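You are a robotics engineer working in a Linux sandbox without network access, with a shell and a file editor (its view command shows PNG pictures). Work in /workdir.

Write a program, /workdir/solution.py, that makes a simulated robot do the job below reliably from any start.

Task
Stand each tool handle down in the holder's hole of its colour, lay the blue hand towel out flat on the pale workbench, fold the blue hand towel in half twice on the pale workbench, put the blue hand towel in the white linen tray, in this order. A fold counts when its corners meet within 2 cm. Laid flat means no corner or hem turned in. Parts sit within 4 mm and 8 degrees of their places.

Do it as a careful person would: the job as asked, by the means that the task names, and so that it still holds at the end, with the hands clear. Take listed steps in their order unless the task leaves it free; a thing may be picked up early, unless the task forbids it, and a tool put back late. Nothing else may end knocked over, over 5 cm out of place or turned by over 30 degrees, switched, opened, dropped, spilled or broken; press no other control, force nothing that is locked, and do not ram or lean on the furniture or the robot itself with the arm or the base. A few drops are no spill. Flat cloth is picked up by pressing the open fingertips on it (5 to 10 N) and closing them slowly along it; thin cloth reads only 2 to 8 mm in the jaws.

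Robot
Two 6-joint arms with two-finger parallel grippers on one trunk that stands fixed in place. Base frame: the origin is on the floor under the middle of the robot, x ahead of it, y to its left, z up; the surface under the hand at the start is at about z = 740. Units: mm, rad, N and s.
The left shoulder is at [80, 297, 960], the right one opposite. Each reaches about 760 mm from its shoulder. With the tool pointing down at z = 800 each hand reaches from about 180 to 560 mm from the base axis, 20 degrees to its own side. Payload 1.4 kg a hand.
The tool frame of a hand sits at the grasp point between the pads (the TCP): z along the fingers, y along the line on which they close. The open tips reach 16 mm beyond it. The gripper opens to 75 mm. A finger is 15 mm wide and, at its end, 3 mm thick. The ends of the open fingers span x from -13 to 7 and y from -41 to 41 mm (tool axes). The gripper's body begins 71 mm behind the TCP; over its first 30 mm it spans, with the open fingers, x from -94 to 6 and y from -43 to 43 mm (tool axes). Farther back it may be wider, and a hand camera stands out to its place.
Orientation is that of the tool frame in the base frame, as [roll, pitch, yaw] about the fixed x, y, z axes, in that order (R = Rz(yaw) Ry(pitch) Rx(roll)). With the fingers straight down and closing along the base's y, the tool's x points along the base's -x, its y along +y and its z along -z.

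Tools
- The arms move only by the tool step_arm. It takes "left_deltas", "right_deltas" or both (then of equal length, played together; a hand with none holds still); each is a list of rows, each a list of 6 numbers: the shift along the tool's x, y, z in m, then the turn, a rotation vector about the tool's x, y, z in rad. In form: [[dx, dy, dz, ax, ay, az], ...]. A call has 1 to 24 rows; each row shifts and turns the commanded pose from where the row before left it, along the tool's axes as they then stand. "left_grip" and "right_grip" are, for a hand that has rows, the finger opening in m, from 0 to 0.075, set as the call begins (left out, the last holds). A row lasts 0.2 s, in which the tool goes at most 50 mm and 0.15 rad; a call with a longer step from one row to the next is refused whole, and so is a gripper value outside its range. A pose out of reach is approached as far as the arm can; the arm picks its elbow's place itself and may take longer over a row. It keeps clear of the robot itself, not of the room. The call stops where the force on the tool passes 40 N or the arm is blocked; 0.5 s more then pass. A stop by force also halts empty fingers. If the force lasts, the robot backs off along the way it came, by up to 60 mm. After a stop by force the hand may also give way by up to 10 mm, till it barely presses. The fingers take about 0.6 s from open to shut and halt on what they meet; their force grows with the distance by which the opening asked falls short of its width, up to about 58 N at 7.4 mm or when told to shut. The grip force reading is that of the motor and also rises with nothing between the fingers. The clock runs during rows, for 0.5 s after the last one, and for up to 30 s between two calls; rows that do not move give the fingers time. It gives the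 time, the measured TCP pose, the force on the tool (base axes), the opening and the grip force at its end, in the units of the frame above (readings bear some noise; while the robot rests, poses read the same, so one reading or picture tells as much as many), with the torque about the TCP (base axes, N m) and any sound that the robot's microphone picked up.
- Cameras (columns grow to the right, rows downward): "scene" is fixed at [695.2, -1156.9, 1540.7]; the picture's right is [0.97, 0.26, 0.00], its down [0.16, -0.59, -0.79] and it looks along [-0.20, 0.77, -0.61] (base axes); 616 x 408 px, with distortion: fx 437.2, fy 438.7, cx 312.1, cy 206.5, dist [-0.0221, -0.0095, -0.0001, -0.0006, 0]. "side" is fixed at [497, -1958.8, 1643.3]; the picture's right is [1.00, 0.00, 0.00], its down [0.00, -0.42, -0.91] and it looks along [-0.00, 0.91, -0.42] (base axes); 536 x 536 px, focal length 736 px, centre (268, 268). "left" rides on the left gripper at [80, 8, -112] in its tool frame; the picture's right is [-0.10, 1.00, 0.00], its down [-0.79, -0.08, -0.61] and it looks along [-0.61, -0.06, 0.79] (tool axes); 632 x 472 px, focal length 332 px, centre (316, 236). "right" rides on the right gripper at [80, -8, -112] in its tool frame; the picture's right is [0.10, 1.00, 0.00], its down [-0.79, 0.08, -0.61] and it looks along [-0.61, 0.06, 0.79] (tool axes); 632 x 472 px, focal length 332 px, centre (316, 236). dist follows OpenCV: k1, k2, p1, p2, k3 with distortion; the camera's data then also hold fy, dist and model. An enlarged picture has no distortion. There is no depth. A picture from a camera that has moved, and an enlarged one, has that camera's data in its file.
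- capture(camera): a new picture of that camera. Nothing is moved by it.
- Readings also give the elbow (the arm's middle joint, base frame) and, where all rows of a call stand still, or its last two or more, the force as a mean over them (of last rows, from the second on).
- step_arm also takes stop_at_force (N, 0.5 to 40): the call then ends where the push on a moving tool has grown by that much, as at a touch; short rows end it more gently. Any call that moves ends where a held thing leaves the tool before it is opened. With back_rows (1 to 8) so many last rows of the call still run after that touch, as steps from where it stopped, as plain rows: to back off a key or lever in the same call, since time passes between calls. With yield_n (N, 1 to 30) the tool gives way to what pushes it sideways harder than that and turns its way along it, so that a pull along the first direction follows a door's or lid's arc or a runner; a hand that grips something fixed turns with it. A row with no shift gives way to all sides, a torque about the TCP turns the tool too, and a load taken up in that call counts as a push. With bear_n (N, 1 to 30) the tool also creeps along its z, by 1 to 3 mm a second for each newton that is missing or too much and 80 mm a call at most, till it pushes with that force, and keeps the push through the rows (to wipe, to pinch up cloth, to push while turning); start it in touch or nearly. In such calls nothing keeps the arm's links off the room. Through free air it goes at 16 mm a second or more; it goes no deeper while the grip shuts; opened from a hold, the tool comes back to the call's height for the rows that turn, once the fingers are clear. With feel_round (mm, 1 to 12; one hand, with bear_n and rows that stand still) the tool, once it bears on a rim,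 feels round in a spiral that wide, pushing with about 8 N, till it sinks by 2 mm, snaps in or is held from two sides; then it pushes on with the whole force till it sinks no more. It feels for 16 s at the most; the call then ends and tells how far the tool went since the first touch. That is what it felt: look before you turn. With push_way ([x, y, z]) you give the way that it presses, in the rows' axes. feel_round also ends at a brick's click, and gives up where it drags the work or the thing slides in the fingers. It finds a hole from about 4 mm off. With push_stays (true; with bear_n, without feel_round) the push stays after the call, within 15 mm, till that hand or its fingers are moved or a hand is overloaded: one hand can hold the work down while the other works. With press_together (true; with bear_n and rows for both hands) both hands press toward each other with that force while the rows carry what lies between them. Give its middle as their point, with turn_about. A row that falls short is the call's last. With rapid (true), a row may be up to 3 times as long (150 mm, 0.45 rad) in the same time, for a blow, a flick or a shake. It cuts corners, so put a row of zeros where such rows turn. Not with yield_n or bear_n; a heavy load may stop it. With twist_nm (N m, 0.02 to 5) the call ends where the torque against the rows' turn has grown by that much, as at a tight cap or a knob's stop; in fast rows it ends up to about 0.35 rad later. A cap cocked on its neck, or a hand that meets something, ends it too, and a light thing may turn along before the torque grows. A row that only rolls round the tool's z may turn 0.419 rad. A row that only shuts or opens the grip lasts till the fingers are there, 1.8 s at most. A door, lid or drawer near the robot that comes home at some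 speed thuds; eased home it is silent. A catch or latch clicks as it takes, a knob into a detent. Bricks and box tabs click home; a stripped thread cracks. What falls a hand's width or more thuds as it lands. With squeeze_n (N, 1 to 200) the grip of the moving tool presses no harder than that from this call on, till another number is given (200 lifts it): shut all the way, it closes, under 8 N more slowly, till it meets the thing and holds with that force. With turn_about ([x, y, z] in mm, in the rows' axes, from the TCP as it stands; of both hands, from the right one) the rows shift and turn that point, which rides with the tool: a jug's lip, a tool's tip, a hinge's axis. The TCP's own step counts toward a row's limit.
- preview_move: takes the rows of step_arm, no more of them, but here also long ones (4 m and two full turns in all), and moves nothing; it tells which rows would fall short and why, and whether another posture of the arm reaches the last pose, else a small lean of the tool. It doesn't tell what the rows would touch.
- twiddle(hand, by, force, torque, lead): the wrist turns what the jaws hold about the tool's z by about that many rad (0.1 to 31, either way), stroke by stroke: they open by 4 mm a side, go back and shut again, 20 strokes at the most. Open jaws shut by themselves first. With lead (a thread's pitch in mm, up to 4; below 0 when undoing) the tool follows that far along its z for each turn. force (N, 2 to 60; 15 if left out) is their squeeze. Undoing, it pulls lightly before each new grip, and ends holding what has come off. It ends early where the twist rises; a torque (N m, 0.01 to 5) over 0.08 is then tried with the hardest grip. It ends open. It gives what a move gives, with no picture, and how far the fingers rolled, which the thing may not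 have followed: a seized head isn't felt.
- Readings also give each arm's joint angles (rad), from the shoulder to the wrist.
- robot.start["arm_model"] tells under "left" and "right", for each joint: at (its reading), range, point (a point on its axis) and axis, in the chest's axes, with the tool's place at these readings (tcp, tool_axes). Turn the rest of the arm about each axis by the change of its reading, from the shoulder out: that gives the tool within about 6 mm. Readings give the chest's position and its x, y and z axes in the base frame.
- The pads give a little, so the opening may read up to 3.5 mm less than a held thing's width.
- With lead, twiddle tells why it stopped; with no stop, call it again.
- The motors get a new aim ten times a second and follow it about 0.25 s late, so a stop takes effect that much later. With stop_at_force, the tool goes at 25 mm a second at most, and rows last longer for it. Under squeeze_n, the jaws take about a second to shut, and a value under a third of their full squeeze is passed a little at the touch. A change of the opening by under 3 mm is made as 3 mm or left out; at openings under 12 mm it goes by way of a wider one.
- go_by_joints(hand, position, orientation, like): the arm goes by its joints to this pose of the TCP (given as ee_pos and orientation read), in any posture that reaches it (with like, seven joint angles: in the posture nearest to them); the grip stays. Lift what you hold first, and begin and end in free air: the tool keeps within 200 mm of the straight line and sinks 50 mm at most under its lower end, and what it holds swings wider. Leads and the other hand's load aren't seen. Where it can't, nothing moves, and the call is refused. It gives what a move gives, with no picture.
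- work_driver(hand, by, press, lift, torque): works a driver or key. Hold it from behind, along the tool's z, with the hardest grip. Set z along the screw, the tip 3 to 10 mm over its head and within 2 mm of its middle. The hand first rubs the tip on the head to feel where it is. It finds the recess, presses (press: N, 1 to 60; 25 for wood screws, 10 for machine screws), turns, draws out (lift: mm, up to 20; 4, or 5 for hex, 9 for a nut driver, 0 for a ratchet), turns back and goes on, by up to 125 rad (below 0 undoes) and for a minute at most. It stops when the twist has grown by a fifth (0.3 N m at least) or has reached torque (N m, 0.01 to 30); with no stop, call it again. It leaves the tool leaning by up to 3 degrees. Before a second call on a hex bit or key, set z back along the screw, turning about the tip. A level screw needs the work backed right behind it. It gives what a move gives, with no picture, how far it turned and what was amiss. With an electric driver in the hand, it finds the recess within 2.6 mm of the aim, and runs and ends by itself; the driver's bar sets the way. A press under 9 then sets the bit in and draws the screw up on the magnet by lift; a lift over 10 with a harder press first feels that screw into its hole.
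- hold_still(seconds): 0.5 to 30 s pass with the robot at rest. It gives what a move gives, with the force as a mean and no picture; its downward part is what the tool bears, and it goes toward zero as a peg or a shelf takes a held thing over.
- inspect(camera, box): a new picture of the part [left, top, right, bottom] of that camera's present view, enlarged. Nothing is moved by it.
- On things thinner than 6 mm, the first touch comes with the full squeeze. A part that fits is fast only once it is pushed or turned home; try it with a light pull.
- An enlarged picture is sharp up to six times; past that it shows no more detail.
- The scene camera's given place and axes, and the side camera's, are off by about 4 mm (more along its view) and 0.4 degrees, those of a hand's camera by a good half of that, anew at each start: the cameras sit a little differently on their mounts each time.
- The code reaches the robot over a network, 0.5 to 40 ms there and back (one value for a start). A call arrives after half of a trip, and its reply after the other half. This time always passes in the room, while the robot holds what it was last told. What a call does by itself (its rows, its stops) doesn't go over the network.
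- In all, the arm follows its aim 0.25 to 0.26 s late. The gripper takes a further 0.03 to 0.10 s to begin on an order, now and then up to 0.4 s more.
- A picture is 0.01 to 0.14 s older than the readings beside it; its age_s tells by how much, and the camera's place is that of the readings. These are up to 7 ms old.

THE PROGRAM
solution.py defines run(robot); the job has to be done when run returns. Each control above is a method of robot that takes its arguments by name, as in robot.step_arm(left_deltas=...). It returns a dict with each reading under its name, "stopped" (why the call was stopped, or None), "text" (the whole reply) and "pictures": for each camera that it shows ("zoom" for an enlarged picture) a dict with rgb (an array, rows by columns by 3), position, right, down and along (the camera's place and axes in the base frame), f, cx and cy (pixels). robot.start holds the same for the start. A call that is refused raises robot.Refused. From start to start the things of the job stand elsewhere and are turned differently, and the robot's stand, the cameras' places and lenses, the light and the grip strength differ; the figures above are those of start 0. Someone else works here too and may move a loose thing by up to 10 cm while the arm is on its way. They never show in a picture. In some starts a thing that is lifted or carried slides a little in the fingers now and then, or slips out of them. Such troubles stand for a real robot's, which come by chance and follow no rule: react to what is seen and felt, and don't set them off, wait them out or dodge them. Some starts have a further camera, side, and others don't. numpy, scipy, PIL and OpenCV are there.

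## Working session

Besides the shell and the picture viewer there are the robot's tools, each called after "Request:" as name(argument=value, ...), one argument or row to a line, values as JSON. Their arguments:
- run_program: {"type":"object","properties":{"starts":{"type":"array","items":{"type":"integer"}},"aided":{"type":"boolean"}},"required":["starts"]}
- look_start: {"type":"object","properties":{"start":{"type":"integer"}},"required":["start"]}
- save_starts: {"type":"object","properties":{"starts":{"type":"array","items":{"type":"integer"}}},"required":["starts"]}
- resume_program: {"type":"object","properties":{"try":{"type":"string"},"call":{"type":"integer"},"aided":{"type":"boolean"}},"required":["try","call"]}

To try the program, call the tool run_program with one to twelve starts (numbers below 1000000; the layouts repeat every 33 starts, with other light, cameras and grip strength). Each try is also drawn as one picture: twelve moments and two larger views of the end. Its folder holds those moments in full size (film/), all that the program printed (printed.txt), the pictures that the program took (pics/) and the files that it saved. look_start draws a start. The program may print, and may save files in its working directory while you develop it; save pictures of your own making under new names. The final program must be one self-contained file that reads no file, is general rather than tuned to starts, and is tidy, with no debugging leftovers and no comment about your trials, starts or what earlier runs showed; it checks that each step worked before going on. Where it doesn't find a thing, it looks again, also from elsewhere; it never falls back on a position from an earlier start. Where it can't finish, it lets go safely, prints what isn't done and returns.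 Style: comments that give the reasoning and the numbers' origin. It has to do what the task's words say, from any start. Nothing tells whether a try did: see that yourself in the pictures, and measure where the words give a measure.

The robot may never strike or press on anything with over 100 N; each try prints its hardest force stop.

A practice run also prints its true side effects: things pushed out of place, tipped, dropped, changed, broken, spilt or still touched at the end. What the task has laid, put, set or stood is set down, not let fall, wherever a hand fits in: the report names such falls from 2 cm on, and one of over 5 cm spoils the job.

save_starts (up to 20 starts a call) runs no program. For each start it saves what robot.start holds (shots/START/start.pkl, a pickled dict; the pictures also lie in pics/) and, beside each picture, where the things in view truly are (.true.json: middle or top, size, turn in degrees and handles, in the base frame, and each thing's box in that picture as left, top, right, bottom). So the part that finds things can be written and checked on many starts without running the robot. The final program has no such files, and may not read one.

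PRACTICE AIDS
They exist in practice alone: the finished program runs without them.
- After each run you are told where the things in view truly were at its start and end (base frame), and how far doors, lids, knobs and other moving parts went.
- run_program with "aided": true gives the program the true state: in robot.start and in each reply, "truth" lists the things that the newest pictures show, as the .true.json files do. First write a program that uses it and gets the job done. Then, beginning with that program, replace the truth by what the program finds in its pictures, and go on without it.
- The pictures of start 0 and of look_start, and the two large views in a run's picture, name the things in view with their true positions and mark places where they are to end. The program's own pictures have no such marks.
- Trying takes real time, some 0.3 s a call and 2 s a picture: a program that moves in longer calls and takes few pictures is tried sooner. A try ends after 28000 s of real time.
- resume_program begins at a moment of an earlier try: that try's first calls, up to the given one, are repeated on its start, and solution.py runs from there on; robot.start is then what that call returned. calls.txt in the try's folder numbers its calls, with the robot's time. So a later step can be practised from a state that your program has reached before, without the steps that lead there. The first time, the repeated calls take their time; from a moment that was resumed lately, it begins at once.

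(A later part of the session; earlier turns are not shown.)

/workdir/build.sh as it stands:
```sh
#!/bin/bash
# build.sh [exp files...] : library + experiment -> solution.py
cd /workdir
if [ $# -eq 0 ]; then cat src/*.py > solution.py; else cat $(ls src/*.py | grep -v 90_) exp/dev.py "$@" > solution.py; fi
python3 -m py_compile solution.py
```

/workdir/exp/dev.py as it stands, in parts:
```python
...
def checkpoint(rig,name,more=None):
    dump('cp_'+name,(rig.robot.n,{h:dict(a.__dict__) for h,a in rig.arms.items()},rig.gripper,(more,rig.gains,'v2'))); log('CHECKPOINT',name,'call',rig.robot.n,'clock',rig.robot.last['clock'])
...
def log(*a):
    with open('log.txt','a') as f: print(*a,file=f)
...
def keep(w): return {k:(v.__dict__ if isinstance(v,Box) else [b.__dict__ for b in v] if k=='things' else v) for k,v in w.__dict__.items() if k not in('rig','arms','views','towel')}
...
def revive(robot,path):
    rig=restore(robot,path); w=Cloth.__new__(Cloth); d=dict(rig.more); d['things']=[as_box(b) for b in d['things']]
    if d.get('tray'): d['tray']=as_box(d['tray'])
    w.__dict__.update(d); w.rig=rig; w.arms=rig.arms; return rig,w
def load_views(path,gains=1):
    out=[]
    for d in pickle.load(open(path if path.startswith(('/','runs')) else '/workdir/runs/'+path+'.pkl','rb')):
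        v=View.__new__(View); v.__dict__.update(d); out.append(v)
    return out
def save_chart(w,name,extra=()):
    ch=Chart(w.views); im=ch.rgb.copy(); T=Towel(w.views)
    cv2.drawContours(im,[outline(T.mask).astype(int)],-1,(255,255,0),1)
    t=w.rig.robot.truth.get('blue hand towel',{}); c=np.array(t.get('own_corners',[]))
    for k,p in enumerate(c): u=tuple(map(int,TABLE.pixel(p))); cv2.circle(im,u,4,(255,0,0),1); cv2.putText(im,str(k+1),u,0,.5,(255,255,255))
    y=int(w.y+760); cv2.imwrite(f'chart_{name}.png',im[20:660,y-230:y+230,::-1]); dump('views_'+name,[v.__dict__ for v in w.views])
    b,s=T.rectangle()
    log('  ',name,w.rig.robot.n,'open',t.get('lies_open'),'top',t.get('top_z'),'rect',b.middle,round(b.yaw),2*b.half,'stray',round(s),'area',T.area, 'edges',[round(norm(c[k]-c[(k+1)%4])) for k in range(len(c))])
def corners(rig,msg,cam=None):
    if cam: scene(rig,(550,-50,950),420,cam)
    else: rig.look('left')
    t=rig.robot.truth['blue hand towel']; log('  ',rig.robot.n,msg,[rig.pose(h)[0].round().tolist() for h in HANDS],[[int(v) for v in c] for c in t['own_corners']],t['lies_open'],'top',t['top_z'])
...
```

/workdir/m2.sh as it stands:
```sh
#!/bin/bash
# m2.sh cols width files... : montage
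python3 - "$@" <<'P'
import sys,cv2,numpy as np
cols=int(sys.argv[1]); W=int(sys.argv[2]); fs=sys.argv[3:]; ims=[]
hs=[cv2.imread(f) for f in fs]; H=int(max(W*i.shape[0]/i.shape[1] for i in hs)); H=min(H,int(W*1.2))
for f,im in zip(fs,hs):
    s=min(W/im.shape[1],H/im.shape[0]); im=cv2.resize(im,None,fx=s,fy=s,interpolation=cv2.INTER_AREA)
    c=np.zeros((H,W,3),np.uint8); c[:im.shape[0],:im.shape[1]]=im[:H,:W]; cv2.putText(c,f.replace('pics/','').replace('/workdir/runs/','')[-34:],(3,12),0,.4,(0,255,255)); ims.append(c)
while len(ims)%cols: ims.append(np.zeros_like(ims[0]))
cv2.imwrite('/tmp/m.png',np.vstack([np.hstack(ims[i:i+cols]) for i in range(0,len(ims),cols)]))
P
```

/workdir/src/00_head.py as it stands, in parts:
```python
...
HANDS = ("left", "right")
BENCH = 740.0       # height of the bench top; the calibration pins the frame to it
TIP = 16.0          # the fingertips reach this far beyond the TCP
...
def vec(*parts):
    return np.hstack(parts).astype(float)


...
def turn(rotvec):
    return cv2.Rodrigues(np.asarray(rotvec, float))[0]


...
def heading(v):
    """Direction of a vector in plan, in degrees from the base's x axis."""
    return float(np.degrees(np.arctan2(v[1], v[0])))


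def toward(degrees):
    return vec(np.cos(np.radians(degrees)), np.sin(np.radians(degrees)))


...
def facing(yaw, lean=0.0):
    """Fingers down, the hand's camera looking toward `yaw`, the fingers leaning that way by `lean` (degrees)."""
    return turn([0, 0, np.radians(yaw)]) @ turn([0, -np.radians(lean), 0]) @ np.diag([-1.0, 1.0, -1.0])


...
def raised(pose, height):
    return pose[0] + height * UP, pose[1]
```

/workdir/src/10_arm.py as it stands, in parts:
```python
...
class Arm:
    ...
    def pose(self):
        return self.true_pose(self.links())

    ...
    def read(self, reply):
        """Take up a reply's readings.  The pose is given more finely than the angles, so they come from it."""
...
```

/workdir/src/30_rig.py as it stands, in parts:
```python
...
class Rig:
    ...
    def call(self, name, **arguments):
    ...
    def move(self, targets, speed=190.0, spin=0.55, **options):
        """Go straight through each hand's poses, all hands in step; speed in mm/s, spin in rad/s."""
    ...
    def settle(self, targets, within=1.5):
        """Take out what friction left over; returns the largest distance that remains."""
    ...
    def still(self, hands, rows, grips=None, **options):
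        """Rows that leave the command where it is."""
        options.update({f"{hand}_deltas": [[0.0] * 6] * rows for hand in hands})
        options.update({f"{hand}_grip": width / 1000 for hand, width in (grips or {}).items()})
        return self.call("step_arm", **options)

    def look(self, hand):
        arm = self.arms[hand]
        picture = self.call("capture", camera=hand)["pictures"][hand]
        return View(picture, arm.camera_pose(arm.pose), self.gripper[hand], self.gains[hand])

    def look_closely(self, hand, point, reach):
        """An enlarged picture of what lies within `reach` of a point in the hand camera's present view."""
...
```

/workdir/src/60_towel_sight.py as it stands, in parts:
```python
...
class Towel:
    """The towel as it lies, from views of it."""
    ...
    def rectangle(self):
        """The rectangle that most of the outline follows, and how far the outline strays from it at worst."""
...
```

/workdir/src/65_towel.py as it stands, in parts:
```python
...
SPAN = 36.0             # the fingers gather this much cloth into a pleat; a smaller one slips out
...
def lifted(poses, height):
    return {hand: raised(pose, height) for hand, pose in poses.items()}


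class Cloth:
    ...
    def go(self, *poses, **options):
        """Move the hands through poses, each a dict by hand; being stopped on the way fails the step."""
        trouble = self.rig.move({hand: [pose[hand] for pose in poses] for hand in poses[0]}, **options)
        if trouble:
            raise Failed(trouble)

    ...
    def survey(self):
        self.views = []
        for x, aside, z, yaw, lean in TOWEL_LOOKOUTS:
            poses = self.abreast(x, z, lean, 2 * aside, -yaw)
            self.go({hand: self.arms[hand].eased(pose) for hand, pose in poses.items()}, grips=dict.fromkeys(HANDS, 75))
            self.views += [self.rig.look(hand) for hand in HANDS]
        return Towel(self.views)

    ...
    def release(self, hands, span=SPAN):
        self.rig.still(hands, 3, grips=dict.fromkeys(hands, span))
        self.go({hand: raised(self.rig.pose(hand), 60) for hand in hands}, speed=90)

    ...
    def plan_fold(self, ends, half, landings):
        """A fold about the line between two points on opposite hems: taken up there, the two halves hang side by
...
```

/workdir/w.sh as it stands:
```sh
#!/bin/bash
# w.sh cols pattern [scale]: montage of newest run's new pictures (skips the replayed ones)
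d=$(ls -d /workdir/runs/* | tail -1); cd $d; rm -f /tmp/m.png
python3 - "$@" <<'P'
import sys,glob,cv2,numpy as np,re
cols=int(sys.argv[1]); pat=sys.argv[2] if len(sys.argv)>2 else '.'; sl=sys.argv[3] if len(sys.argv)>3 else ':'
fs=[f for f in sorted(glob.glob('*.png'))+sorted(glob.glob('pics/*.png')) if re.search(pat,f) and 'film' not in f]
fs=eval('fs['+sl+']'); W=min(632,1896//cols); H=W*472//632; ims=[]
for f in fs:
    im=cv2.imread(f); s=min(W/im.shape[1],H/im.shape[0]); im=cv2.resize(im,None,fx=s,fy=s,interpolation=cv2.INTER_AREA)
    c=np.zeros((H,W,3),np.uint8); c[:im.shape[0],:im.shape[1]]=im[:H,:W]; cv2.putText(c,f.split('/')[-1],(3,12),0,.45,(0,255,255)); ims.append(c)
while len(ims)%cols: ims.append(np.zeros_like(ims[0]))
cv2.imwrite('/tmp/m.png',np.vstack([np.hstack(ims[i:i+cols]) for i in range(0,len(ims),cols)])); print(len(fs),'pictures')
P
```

View /workdir/start0/pics/000_scene.png

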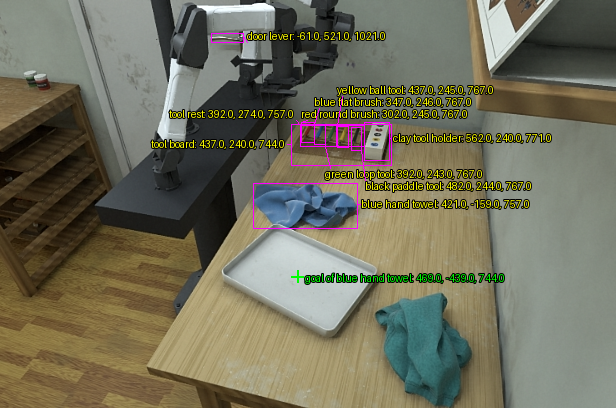

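```bash
cd /workdir && cat > exp/t20.py <<'E'
def pinch_look(self, poses, span=SPAN, force=7):
    self.go(lifted(poses, 50), grips=dict.fromkeys(poses, span))
    self.go(lifted(poses, 12), speed=90)
    self.rig.settle(lifted(poses, 12), 2.0)
    self.go(lifted(poses, 2), speed=50)
    self.rig.still(poses, 5, bear_n=force)
    log('  at',[(self.rig.pose(h)[0]-poses[h][0]) for h in poses]); [self.rig.look(h) for h in poses]
    for k,share in enumerate((0.75,0.5,0.25,0)):
        self.rig.still(poses, 3, grips=dict.fromkeys(poses, share * span), bear_n=force)
        log('  share',share,[(self.rig.pose(h)[0]-poses[h][0],self.arms[h].opening,self.arms[h].force) for h in poses])
        if k in(1,3): [self.rig.look(h) for h in poses]
    for _ in range(2):
        if not self.rig.move(lifted(poses, 50), speed=90):
            break
    [self.rig.look(h) for h in poses]
    return [hand for hand in poses if self.arms[hand].opening > 1.4]
def look_corners(w,name):
    T=w.survey(); save_chart(w,name); c=np.array(w.rig.robot.truth['blue hand towel']['own_corners']); log(c.tolist())
    checkpoint(w.rig,name,keep(w)); return T
def do_fold(w,ends,half,landings,span=SPAN):
    t=time.time(); pinch,path=w.plan_fold(ends,half,landings); log('planned',time.time()-t,[[(p[h][0].round().tolist(),round(heading(-p[h][1][:,0])),round(np.degrees(np.arccos(-p[h][1][2,2])))) for h in HANDS] for p in (pinch,path[1],path[-1])])
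    held=pinch_look(w,pinch,span); log(held,[a.opening for a in w.arms.values()]); assert len(held)==2
    w.go(*path[:2],speed=130); w.rig.still(HANDS,5); corners(w.rig,'hang','scene')
    w.go(*path[2:],speed=110); corners(w.rig,'down','scene'); w.release(HANDS,span)
def main(robot):
    rig,w=revive(robot,'027_start198/cp_p1'); b=Towel(load_views('027_start198/views_1')).rectangle()[0]; corners(rig,'start')
    log(b.middle,b.yaw,b.half)
    ends=[b.middle+s*(b.half[1]-16)*b.axes[1] for s in (1,-1)]
    do_fold(w,ends,237,[(vec(w.edge+205,w.limit-205-d),a) for a in (45,-45,35,-35) for d in (0,30)],50)
    b=look_corners(w,'f1').rectangle()[0]
E
./build.sh exp/t20.py
```

```text
(no output)
```

Request:
resume_program(
  try="027_start198",
  call=70,
  aided=true,
)

```text
start 198: the program ran to its end; ended at 134 s after 38 calls; force stops 0; side effects: none; picture: runs/034_start198/film.png
truly, at the start (base frame, mm): clay tool holder middle [562.0, 240.0, 771.0], turned -90.0 degrees; red round brush middle [302.0, 245.0, 767.0], turned 135.0 degrees; blue flat brush middle [347.0, 246.0, 767.0], turned 135.0 degrees; green loop tool middle [392.0, 243.0, 767.0], turned 134.0 degrees; yellow ball tool middle [437.0, 245.0, 767.0], turned 139.0 degrees; black paddle tool middle [482.0, 244.0, 767.0], turned 137.0 degrees; blue hand towel middle [421.0, -159.0, 757.0], its own corners [[488.0, -135.0, 741.0], [516.0, -221.0, 789.0], [389.0, -273.0, 741.0], [226.0, -81.0, 734.0]], 35% lying open; pale workbench top [582.0, -150.0, 740.0], turned -90.0 degrees; kit tray top [469.0, -439.0, 744.0], turned -109.0 degrees; tool rest middle [392.0, 274.0, 757.0], turned -90.0 degrees; tool board middle [437.0, 240.0, 744.0], turned -90.0 degrees
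truly, at the end (base frame, mm): clay tool holder middle [562.0, 240.0, 771.0], turned -90.0 degrees; red round brush middle [302.0, 245.0, 767.0], turned 135.0 degrees; blue flat brush middle [347.0, 246.0, 767.0], turned 135.0 degrees; green loop tool middle [392.0, 243.0, 767.0], turned 134.0 degrees; yellow ball tool middle [437.0, 245.0, 767.0], turned 139.0 degrees; black paddle tool middle [482.0, 244.0, 767.0], turned 137.0 degrees; blue hand towel middle [432.0, -70.0, 742.0], its own corners [[616.0, -53.0, 742.0], [398.0, -248.0, 746.0], [407.0, -247.0, 752.0], [621.0, -47.0, 741.0]], 50% lying open; pale workbench top [582.0, -150.0, 740.0], turned -90.0 degrees; kit tray top [469.0, -439.0, 744.0], turned -109.0 degrees; tool board middle [437.0, 240.0, 744.0], turned -90.0 degrees; tool rest middle [392.0, 274.0, 757.0], turned -90.0 degrees; white linen tray middle [469.0, -439.0, 755.0], turned -109.0 degrees
```

```bash
cd /workdir && d=$(ls -d runs/* | tail -1); cat $d/log.txt; ./w.sh 4 'left|right|zoom|chart' | tail -1; ls $d/pics | grep png | tr '\n' ' '
```

```text
   71 start [[477.0, 82.0, 997.0], [480.0, -203.0, 1003.0]] [[686, 117, 741], [701, -174, 741], [252, -195, 741], [223, 91, 740]] 0.97 top 752.0
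[448.2 -50.8] 3.1051928665224104 [232.1 144.8]
planned 9.13687801361084 [[([441.0, 78.0, 758.0], -87, 0), ([455.0, -179.0, 758.0], 93, 0)], [([597.0, -69.0, 1022.0], -132, 45), ([415.0, -251.0, 1022.0], 45, 10)], [([435.0, 93.0, 764.0], -135, 0), ([253.0, -89.0, 764.0], 45, 0)]]
  at [array([-0.6,  0. , -0.8]), array([ 0.7, -0.2,  0.9])]
  share 0.75 [(array([ 0.8, -0. , -1.7]), 36.6, array([-3.8,  1.8,  8.6])), (array([ 2.8,  1. , -0. ]), 37.1, array([-4.3, -1.7,  8.6]))]
  share 0.5 [(array([ 1.3, -0.2, -1.8]), 24.3, array([-2.3,  0.7,  9.2])), (array([ 2.8,  0.9, -0.1]), 23.8, array([-3.7, -1.2,  9.2]))]
  share 0.25 [(array([ 2. ,  0.4, -1.9]), 10.7, array([-3.7,  1.8,  8.9])), (array([ 2.8,  0.8, -0.2]), 12.0, array([-4. , -1.4,  9.6]))]
  share 0 [(array([ 2. ,  0.2, -2. ]), 2.1, array([-1.4,  0.2,  9.5])), (array([ 2.9,  1.5, -0.1]), 2.6, array([-3.7, -1. ,  9.6]))]
['left', 'right'] [2.1, 2.6]
   95 hang [[594.0, -70.0, 1024.0], [414.0, -249.0, 1019.0]] [[633, -53, 798], [433, -261, 794], [424, -245, 787], [635, -48, 789]] 0.09 top 1021.0
   97 down [[442.0, 89.0, 766.0], [254.0, -90.0, 765.0]] [[616, -53, 743], [397, -248, 746], [407, -247, 752], [621, -47, 741]] 0.48 top 763.0
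   f1 108 open 0.5 top 765.0 rect [417.6 -74.6] 44 [294.4 233.5] stray 11 area 68976.0 edges [293, 11, 293, 8]
[[616.0, -53.0, 742.0], [398.0, -248.0, 746.0], [407.0, -247.0, 752.0], [621.0, -47.0, 741.0]]
CHECKPOINT f1 call 108 clock 134.3
19 pictures
087_right.png 088_left.png 097_left.png 098_right.png 102_left.png 103_right.png 106_left.png 107_right.png 110_left.png 111_right.png 114_scene.png 115_zoom.png 117_zoom.png 122_left.png 123_right.png 125_left.png 126_right.png 129_left.png 130_right.png 
```

View /tmp/m.png

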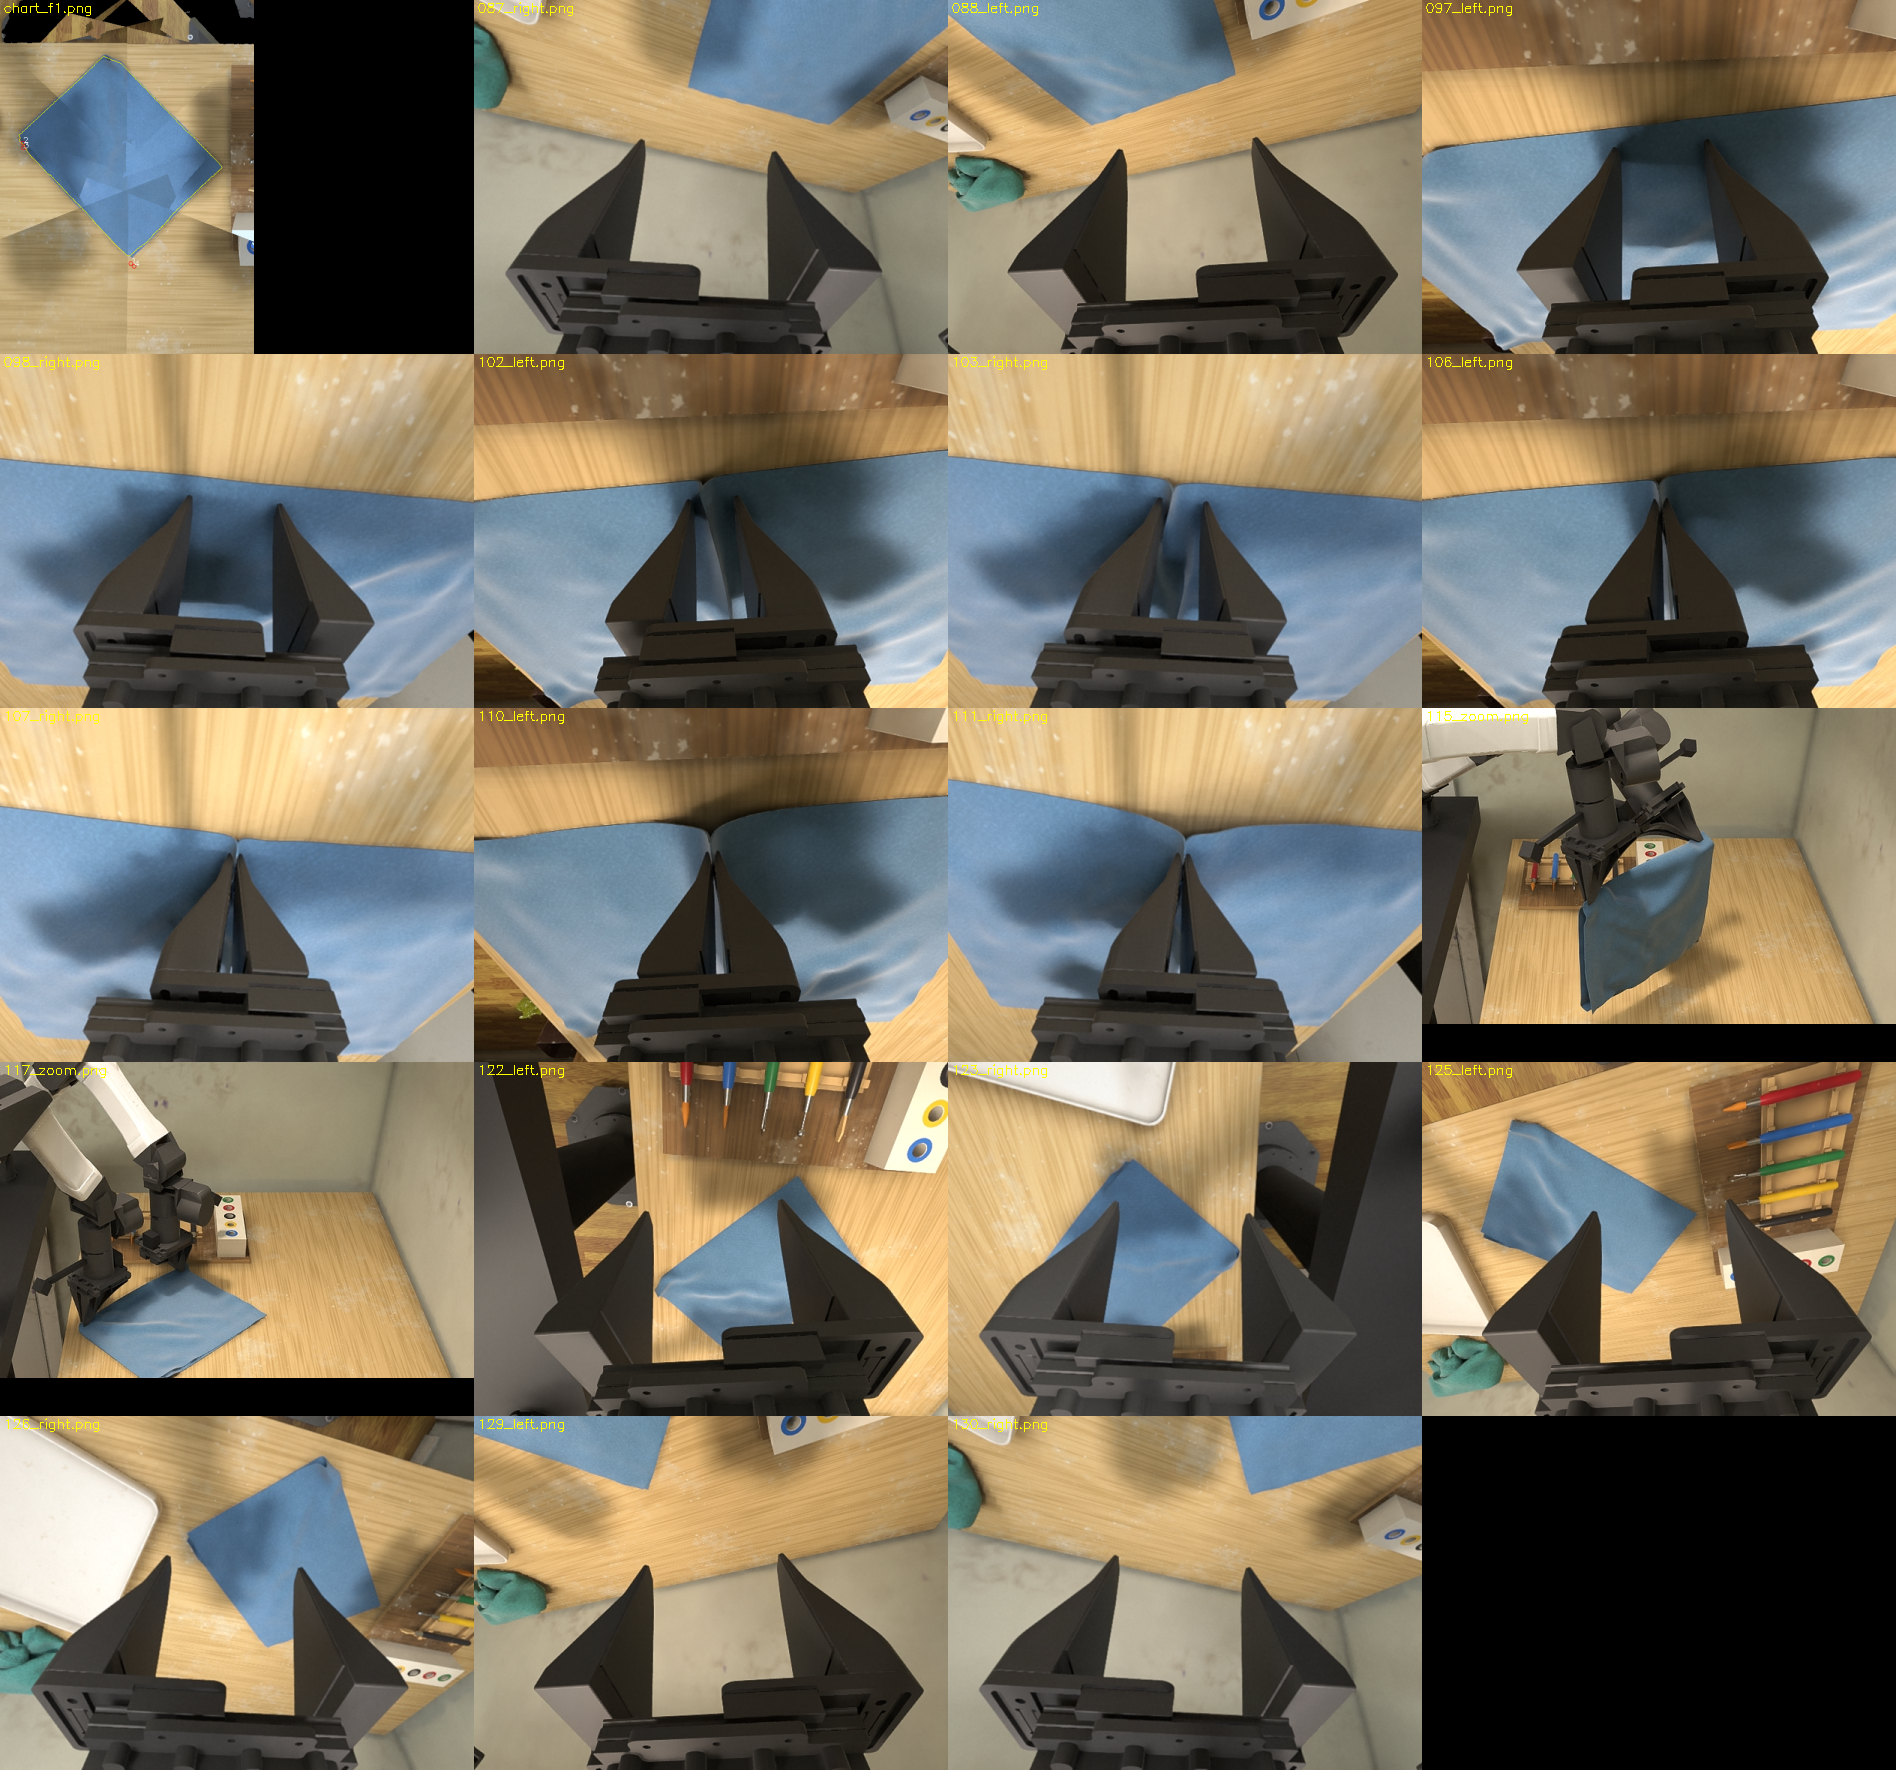

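```bash
cd /workdir && python3 - <<'E'
s=open('exp/t20.py').read()
s=s[:s.index('def main')]
s=s.replace("[self.rig.look(h) for h in poses]\n    for k","pass\n    for k").replace("if k in(1,3)","if k in(1,)")
open('exp/fold0.py','w').write(s)
E
cat > exp/t21.py <<'E'
def main(robot):
    rig,w=revive(robot,'034_start198/cp_f1'); b=Towel(load_views('034_start198/views_f1')).rectangle()[0]
    log(b.middle,b.yaw,b.half)
    ends=[b.middle+s*(b.half[1]-18)*b.axes[1] for s in (1,-1)]
    do_fold(w,ends,148,[(vec(w.edge+150,w.y-30),a) for a in (0,20,-20,40,-40)],54)
    b=look_corners(w,'f2').rectangle()[0]
E
cat > n.sh <<'E'
#!/bin/bash
# n.sh cols width pattern [slice] : log of the newest run + montage of its pictures
d=$(ls -d /workdir/runs/* | tail -1); cd $d; cat log.txt
fs=$(python3 -c "
import glob,re,sys
fs=[f for f in sorted(glob.glob('pics/*.png'))+sorted(glob.glob('*.png')) if re.search(r'''$3''',f) and 'film' not in f]
print(' '.join(fs[${4:-:}]))")
/workdir/m2.sh $1 $2 $fs
E
chmod +x n.sh; ./build.sh exp/fold0.py exp/t21.py
```

```text
(no output)
```

Request:
resume_program(
  try="034_start198",
  call=108,
  aided=true,
)

```text
start 198: the program ran to its end; ended at 170 s after 34 calls; force stops 0; side effects: none; picture: runs/035_start198/film.png
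truly, at the start (base frame, mm): clay tool holder middle [562.0, 240.0, 771.0], turned -90.0 degrees; red round brush middle [302.0, 245.0, 767.0], turned 135.0 degrees; blue flat brush middle [347.0, 246.0, 767.0], turned 135.0 degrees; green loop tool middle [392.0, 243.0, 767.0], turned 134.0 degrees; yellow ball tool middle [437.0, 245.0, 767.0], turned 139.0 degrees; black paddle tool middle [482.0, 244.0, 767.0], turned 137.0 degrees; blue hand towel middle [421.0, -159.0, 757.0], its own corners [[488.0, -135.0, 741.0], [516.0, -221.0, 789.0], [389.0, -273.0, 741.0], [226.0, -81.0, 734.0]], 35% lying open; pale workbench top [582.0, -150.0, 740.0], turned -90.0 degrees; kit tray top [469.0, -439.0, 744.0], turned -109.0 degrees; tool rest middle [392.0, 274.0, 757.0], turned -90.0 degrees; tool board middle [437.0, 240.0, 744.0], turned -90.0 degrees
truly, at the end (base frame, mm): clay tool holder middle [562.0, 240.0, 771.0], turned -90.0 degrees; red round brush middle [302.0, 245.0, 767.0], turned 135.0 degrees; blue flat brush middle [347.0, 246.0, 767.0], turned 135.0 degrees; green loop tool middle [392.0, 243.0, 767.0], turned 134.0 degrees; yellow ball tool middle [437.0, 245.0, 767.0], turned 139.0 degrees; black paddle tool middle [482.0, 244.0, 767.0], turned 137.0 degrees; blue hand towel middle [390.0, -45.0, 753.0], its own corners [[424.0, -173.0, 741.0], [438.0, -171.0, 741.0], [423.0, -124.0, 748.0], [475.0, 25.0, 741.0]], 28% lying open; pale workbench top [582.0, -150.0, 740.0], turned -90.0 degrees; kit tray top [469.0, -439.0, 744.0], turned -109.0 degrees; tool board middle [437.0, 240.0, 744.0], turned -90.0 degrees; tool rest middle [392.0, 274.0, 757.0], turned -90.0 degrees; white linen tray middle [469.0, -439.0, 755.0], turned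 -109.0 degrees
```

```bash
cd /workdir && ./n.sh 4 380 'left|right|zoom|chart' 1:
```

```text
[417.6 -74.6] 43.99123643446123 [147.2 116.8]
planned 1.2634356021881104 [[([347.0, -1.0, 759.0], -46, 12), ([489.0, -148.0, 759.0], 134, 12)], [([442.0, 13.0, 933.0], -90, 12), ([442.0, -191.0, 933.0], 90, 12)], [([302.0, 13.0, 764.0], -90, 12), ([302.0, -191.0, 764.0], 90, 12)]]
  at [array([-0. , -0.7, -0. ]), array([1.9, 3.8, 1.5])]
  share 0.75 [(array([ 1.4, -1.5, -0.6]), 39.0, array([-3.7,  3.4,  8.1])), (array([2.8, 5.5, 1. ]), 40.6, array([-2.3, -1.6,  7.4]))]
  share 0.5 [(array([ 2.9, -2.6, -0.9]), 26.6, array([-4. ,  3.5,  9.1])), (array([3.7, 6.7, 0.9]), 26.9, array([-2.3, -1.1,  9.3]))]
  share 0.25 [(array([ 5.4, -4.6, -0.9]), 12.5, array([-2.4,  2.1,  9.4])), (array([4.2, 7.2, 0.7]), 13.3, array([-0.8, -0.6,  9.4]))]
  share 0 [(array([ 6.2, -5.6, -1.1]), 2.6, array([-1.9,  1.2, 10.1])), (array([4.1, 7. , 0.7]), 9.1, array([ 0.1, -0.7, 10.1]))]
['left', 'right'] [2.6, 8.5]
   129 hang [[442.0, 11.0, 932.0], [440.0, -191.0, 929.0]] [[445, -186, 793], [440, -179, 781], [421, -121, 752], [475, 25, 741]] 0.13 top 934.0
   131 down [[309.0, 9.0, 770.0], [302.0, -191.0, 763.0]] [[423, -173, 741], [432, -174, 741], [422, -123, 750], [475, 25, 741]] 0.27 top 783.0
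   f2 142 open 0.28 top 785.0 rect [377.6 -73.1] -89 [249.9 171.6] stray 30 area 39200.0 edges [14, 50, 158, 204]
[[424.0, -173.0, 741.0], [438.0, -171.0, 741.0], [423.0, -124.0, 748.0], [475.0, 25.0, 741.0]]
CHECKPOINT f2 call 142 clock 169.8
```

View /tmp/m.png

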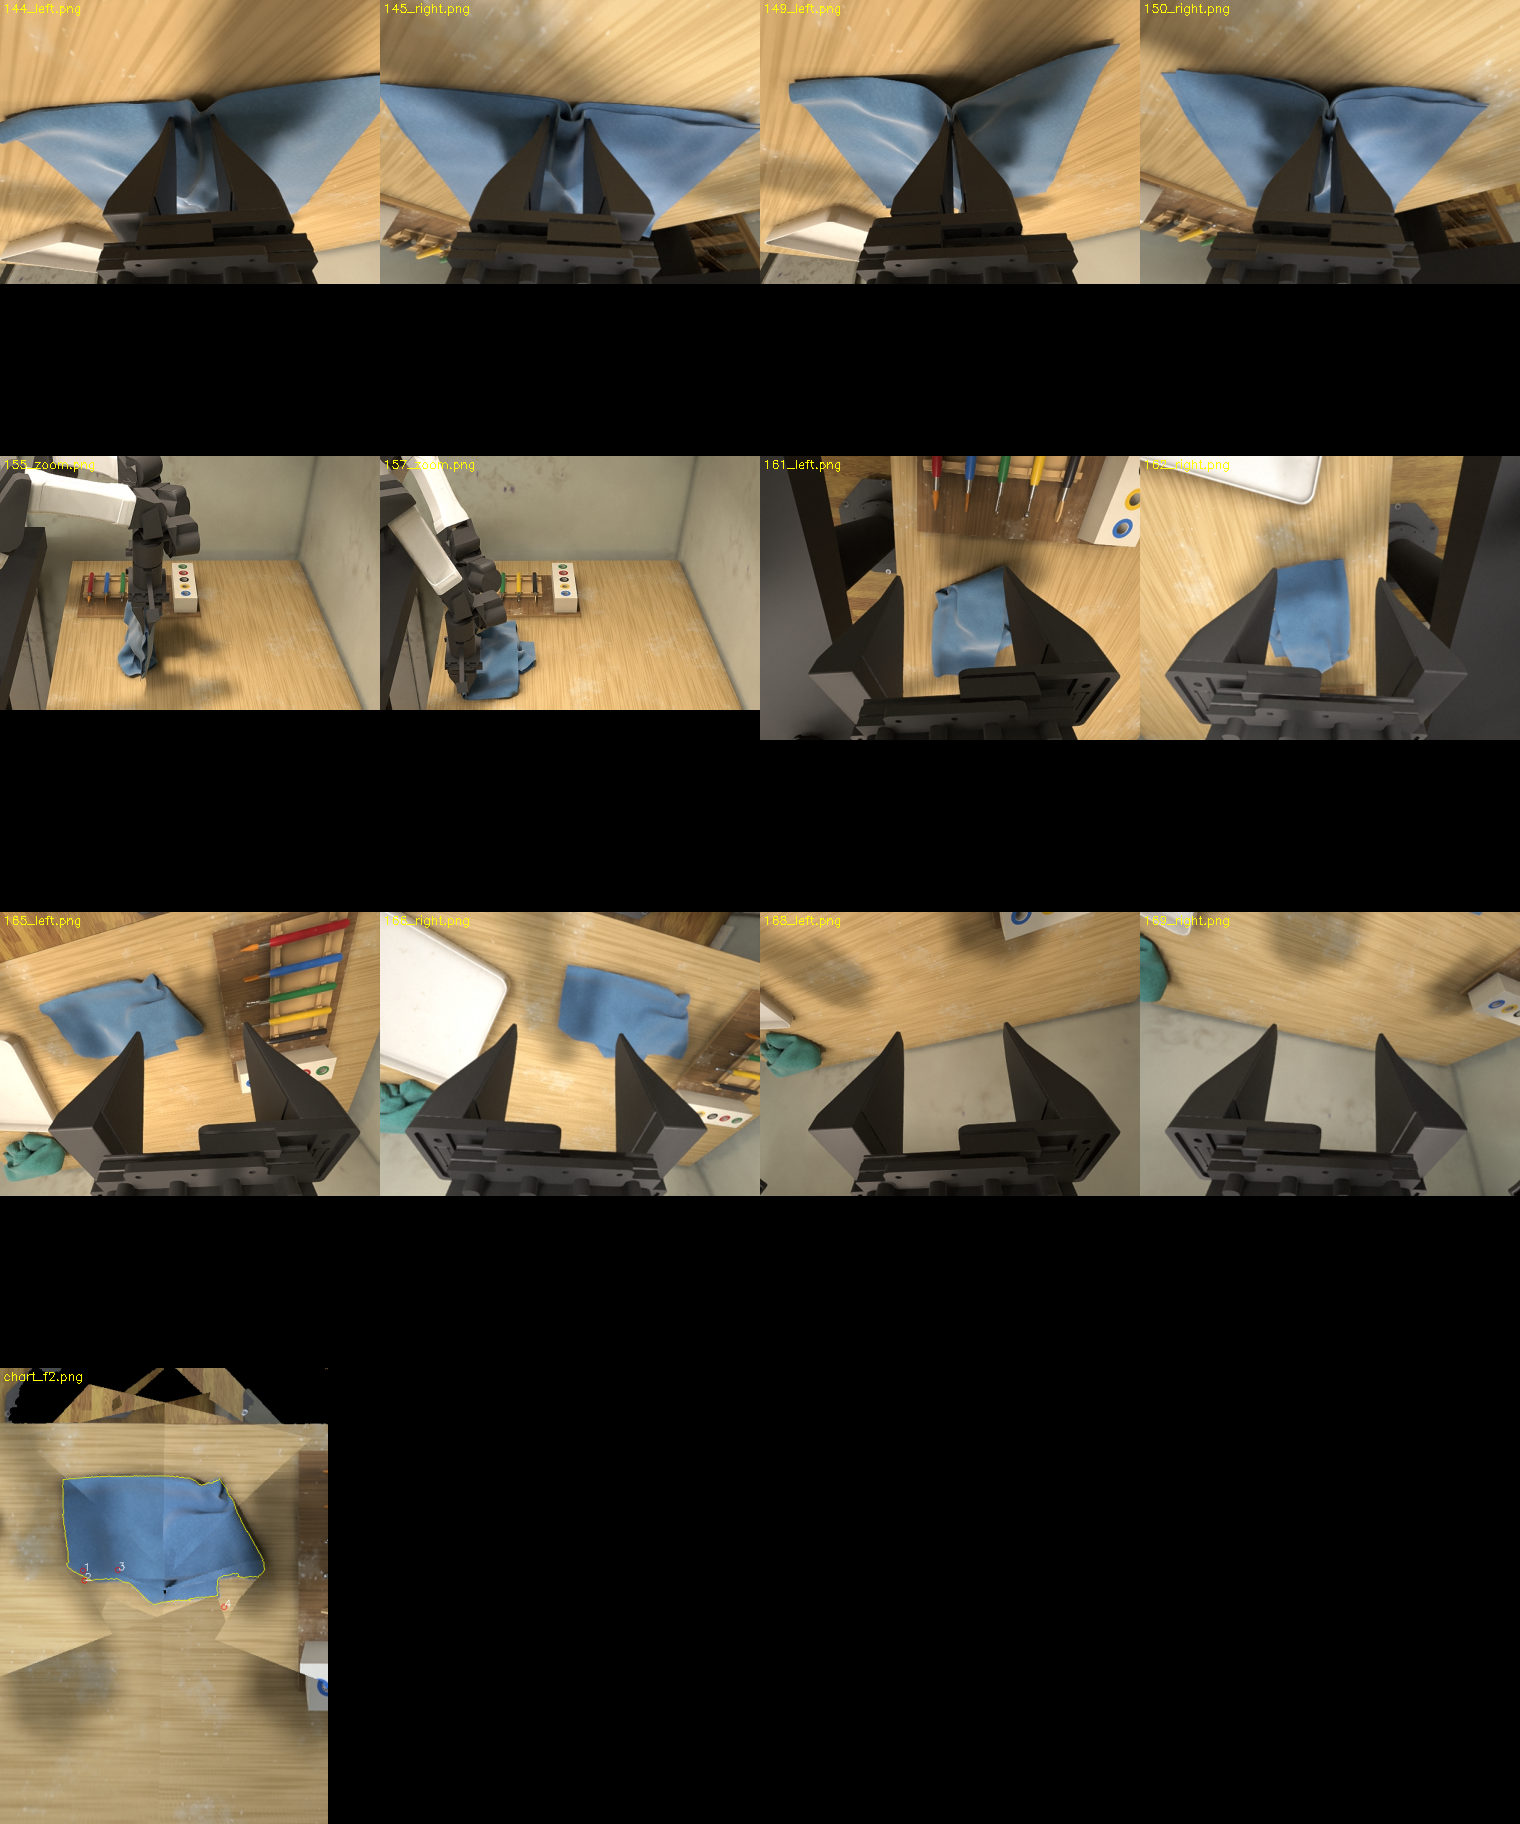

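```bash
cd /workdir && python3 - <<'E'
s=open('m2.sh').read()
s=s.replace("H=int(max(W*i.shape[0]/i.shape[1] for i in hs)); H=min(H,int(W*1.2))","H=int(np.median([W*i.shape[0]/i.shape[1] for i in hs])); H=min(H,int(W*1.4))")
open('m2.sh','w').write(s)
E
cat > exp/scoop.py <<'E'
def scooping(place, inward, yaw, roll, opening, lean=0):
    """outer fingertip on the bench at place"""
    R=turn(np.radians(roll)*vec(toward(inward-90),0))@facing(yaw,lean)
    out=R[:,1]*(-1 if R[:2,1]@toward(inward)>0 else 1)
    return vec(place,BENCH+7*abs(np.sin(np.radians(lean))))-TIP*R[:,2]-out*opening/2,R
def scoop(w,spots,roll,span,push,watch=None,force=5,gap=8):
    """spots: hand -> (hem point, inward, yaw); the outer finger goes `push` past the hem"""
    rig=w.rig
    def at(along,opening): return {h:scooping(p+along*toward(i),i,yaw,roll,opening) for h,(p,i,yaw) in spots.items()}
    P=at(-gap,span)
    w.go(lifted(P,50),grips=dict.fromkeys(P,span)); w.go(lifted(P,12),speed=90); rig.settle(lifted(P,12),2.0); w.go(lifted(P,2),speed=50)
    rig.still(P,5,bear_n=force); log('  at',[(rig.pose(h)[0]-P[h][0]) for h in P])
    for share in (0.25,0.5,0.75,1):
        Q=at(-gap+(gap+push)*share,span*(1-share))
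        rows={f'{h}_deltas':[list(vec(P[h][1].T@(Q[h][0]-P[h][0])/3000,0,0,0))]*3 for h in P}
        rig.call('step_arm',**rows,**{f'{h}_grip':span*(1-share)/1000 for h in P},bear_n=force); P=Q
        log('  share',share,[(rig.pose(h)[0]-P[h][0],w.arms[h].opening,w.arms[h].force) for h in P])
        if watch and share in(.5,1): watch()
    for h in P: w.arms[h].command=w.arms[h].q.copy()
    for _ in range(2):
        if not rig.move(lifted(P,50),speed=90): break
    if watch: watch()
    log('  held',[w.arms[h].opening for h in P]); return P
E
cat > exp/t22.py <<'E'
def main(robot):
    rig,w=revive(robot,'034_start198/cp_f1'); b=Towel(load_views('034_start198/views_f1')).rectangle()[0]
    for off,roll,span,push in ((0,8,60,40),(-80,25,50,35),(80,40,40,30)):
        p=b.middle-b.half[1]*b.axes[1]+off*b.axes[0]; inward=b.yaw+90
        w.go({'left':(vec(p+130*b.axes[1]-150*b.axes[0],830),facing(-5,35))})
        def watch(): rig.look('right'); rig.look_closely('left',vec(p+20*b.axes[1],765),70)
        log('variant',off,roll,span,push)
        P=scoop(w,{'right':(p,inward,b.yaw)},roll,span,push,watch); corners(rig,'up')
        w.go({'right':scooping(p,inward,b.yaw,roll,-8)}); w.go({'right':raised(rig.pose('right'),8)}); w.release(['right'],span)
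E
./build.sh exp/scoop.py exp/t22.py
```

```text
(no output)
```

Request:
resume_program(
  try="034_start198",
  call=108,
  aided=true,
)

```text
start 198: the program ran to its end; ended at 139 s after 2 calls; force stops 0; side effects: none; picture: runs/036_start198/film.png
truly, at the start (base frame, mm): clay tool holder middle [562.0, 240.0, 771.0], turned -90.0 degrees; red round brush middle [302.0, 245.0, 767.0], turned 135.0 degrees; blue flat brush middle [347.0, 246.0, 767.0], turned 135.0 degrees; green loop tool middle [392.0, 243.0, 767.0], turned 134.0 degrees; yellow ball tool middle [437.0, 245.0, 767.0], turned 139.0 degrees; black paddle tool middle [482.0, 244.0, 767.0], turned 137.0 degrees; blue hand towel middle [421.0, -159.0, 757.0], its own corners [[488.0, -135.0, 741.0], [516.0, -221.0, 789.0], [389.0, -273.0, 741.0], [226.0, -81.0, 734.0]], 35% lying open; pale workbench top [582.0, -150.0, 740.0], turned -90.0 degrees; kit tray top [469.0, -439.0, 744.0], turned -109.0 degrees; tool rest middle [392.0, 274.0, 757.0], turned -90.0 degrees; tool board middle [437.0, 240.0, 744.0], turned -90.0 degrees
truly, at the end (base frame, mm): clay tool holder middle [562.0, 240.0, 771.0], turned -90.0 degrees; red round brush middle [302.0, 245.0, 767.0], turned 135.0 degrees; blue flat brush middle [347.0, 246.0, 767.0], turned 135.0 degrees; green loop tool middle [392.0, 243.0, 767.0], turned 134.0 degrees; yellow ball tool middle [437.0, 245.0, 767.0], turned 139.0 degrees; black paddle tool middle [482.0, 244.0, 767.0], turned 137.0 degrees; blue hand towel middle [432.0, -70.0, 742.0], its own corners [[616.0, -53.0, 742.0], [398.0, -248.0, 746.0], [407.0, -247.0, 752.0], [621.0, -47.0, 741.0]], 50% lying open; pale workbench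 top [582.0, -150.0, 740.0], turned -90.0 degrees; kit tray top [469.0, -439.0, 744.0], turned -109.0 degrees; white linen tray middle [469.0, -439.0, 755.0], turned -109.0 degrees; tool board middle [437.0, 240.0, 744.0], turned -90.0 degrees; tool rest middle [392.0, 274.0, 757.0], turned -90.0 degrees
EXC Failed('out of reach') [('main', 1508), ('scoop', 1488), ('go', 1204)]
```

```bash
cd /workdir && ./n.sh 6 310 'right|zoom' 1:
```

```text
variant 0 8 60 40
   ! 110 ['right hand out of reach, approached as far as the arm can: row 5 (row 5: the arm would meet the other arm; short by 17.0 mm and 0.052 rad)']
numpy/_core/fromnumeric.py:3860: RuntimeWarning: Mean of empty slice.
  return _methods._mean(a, axis=axis, dtype=dtype,
numpy/_core/_methods.py:144: RuntimeWarning: invalid value encountered in scalar divide
  ret = ret.dtype.type(ret / rcount)
Traceback (most recent call last):
  File "<stdin>", line 3, in <module>
ValueError: cannot convert float NaN to integer
```

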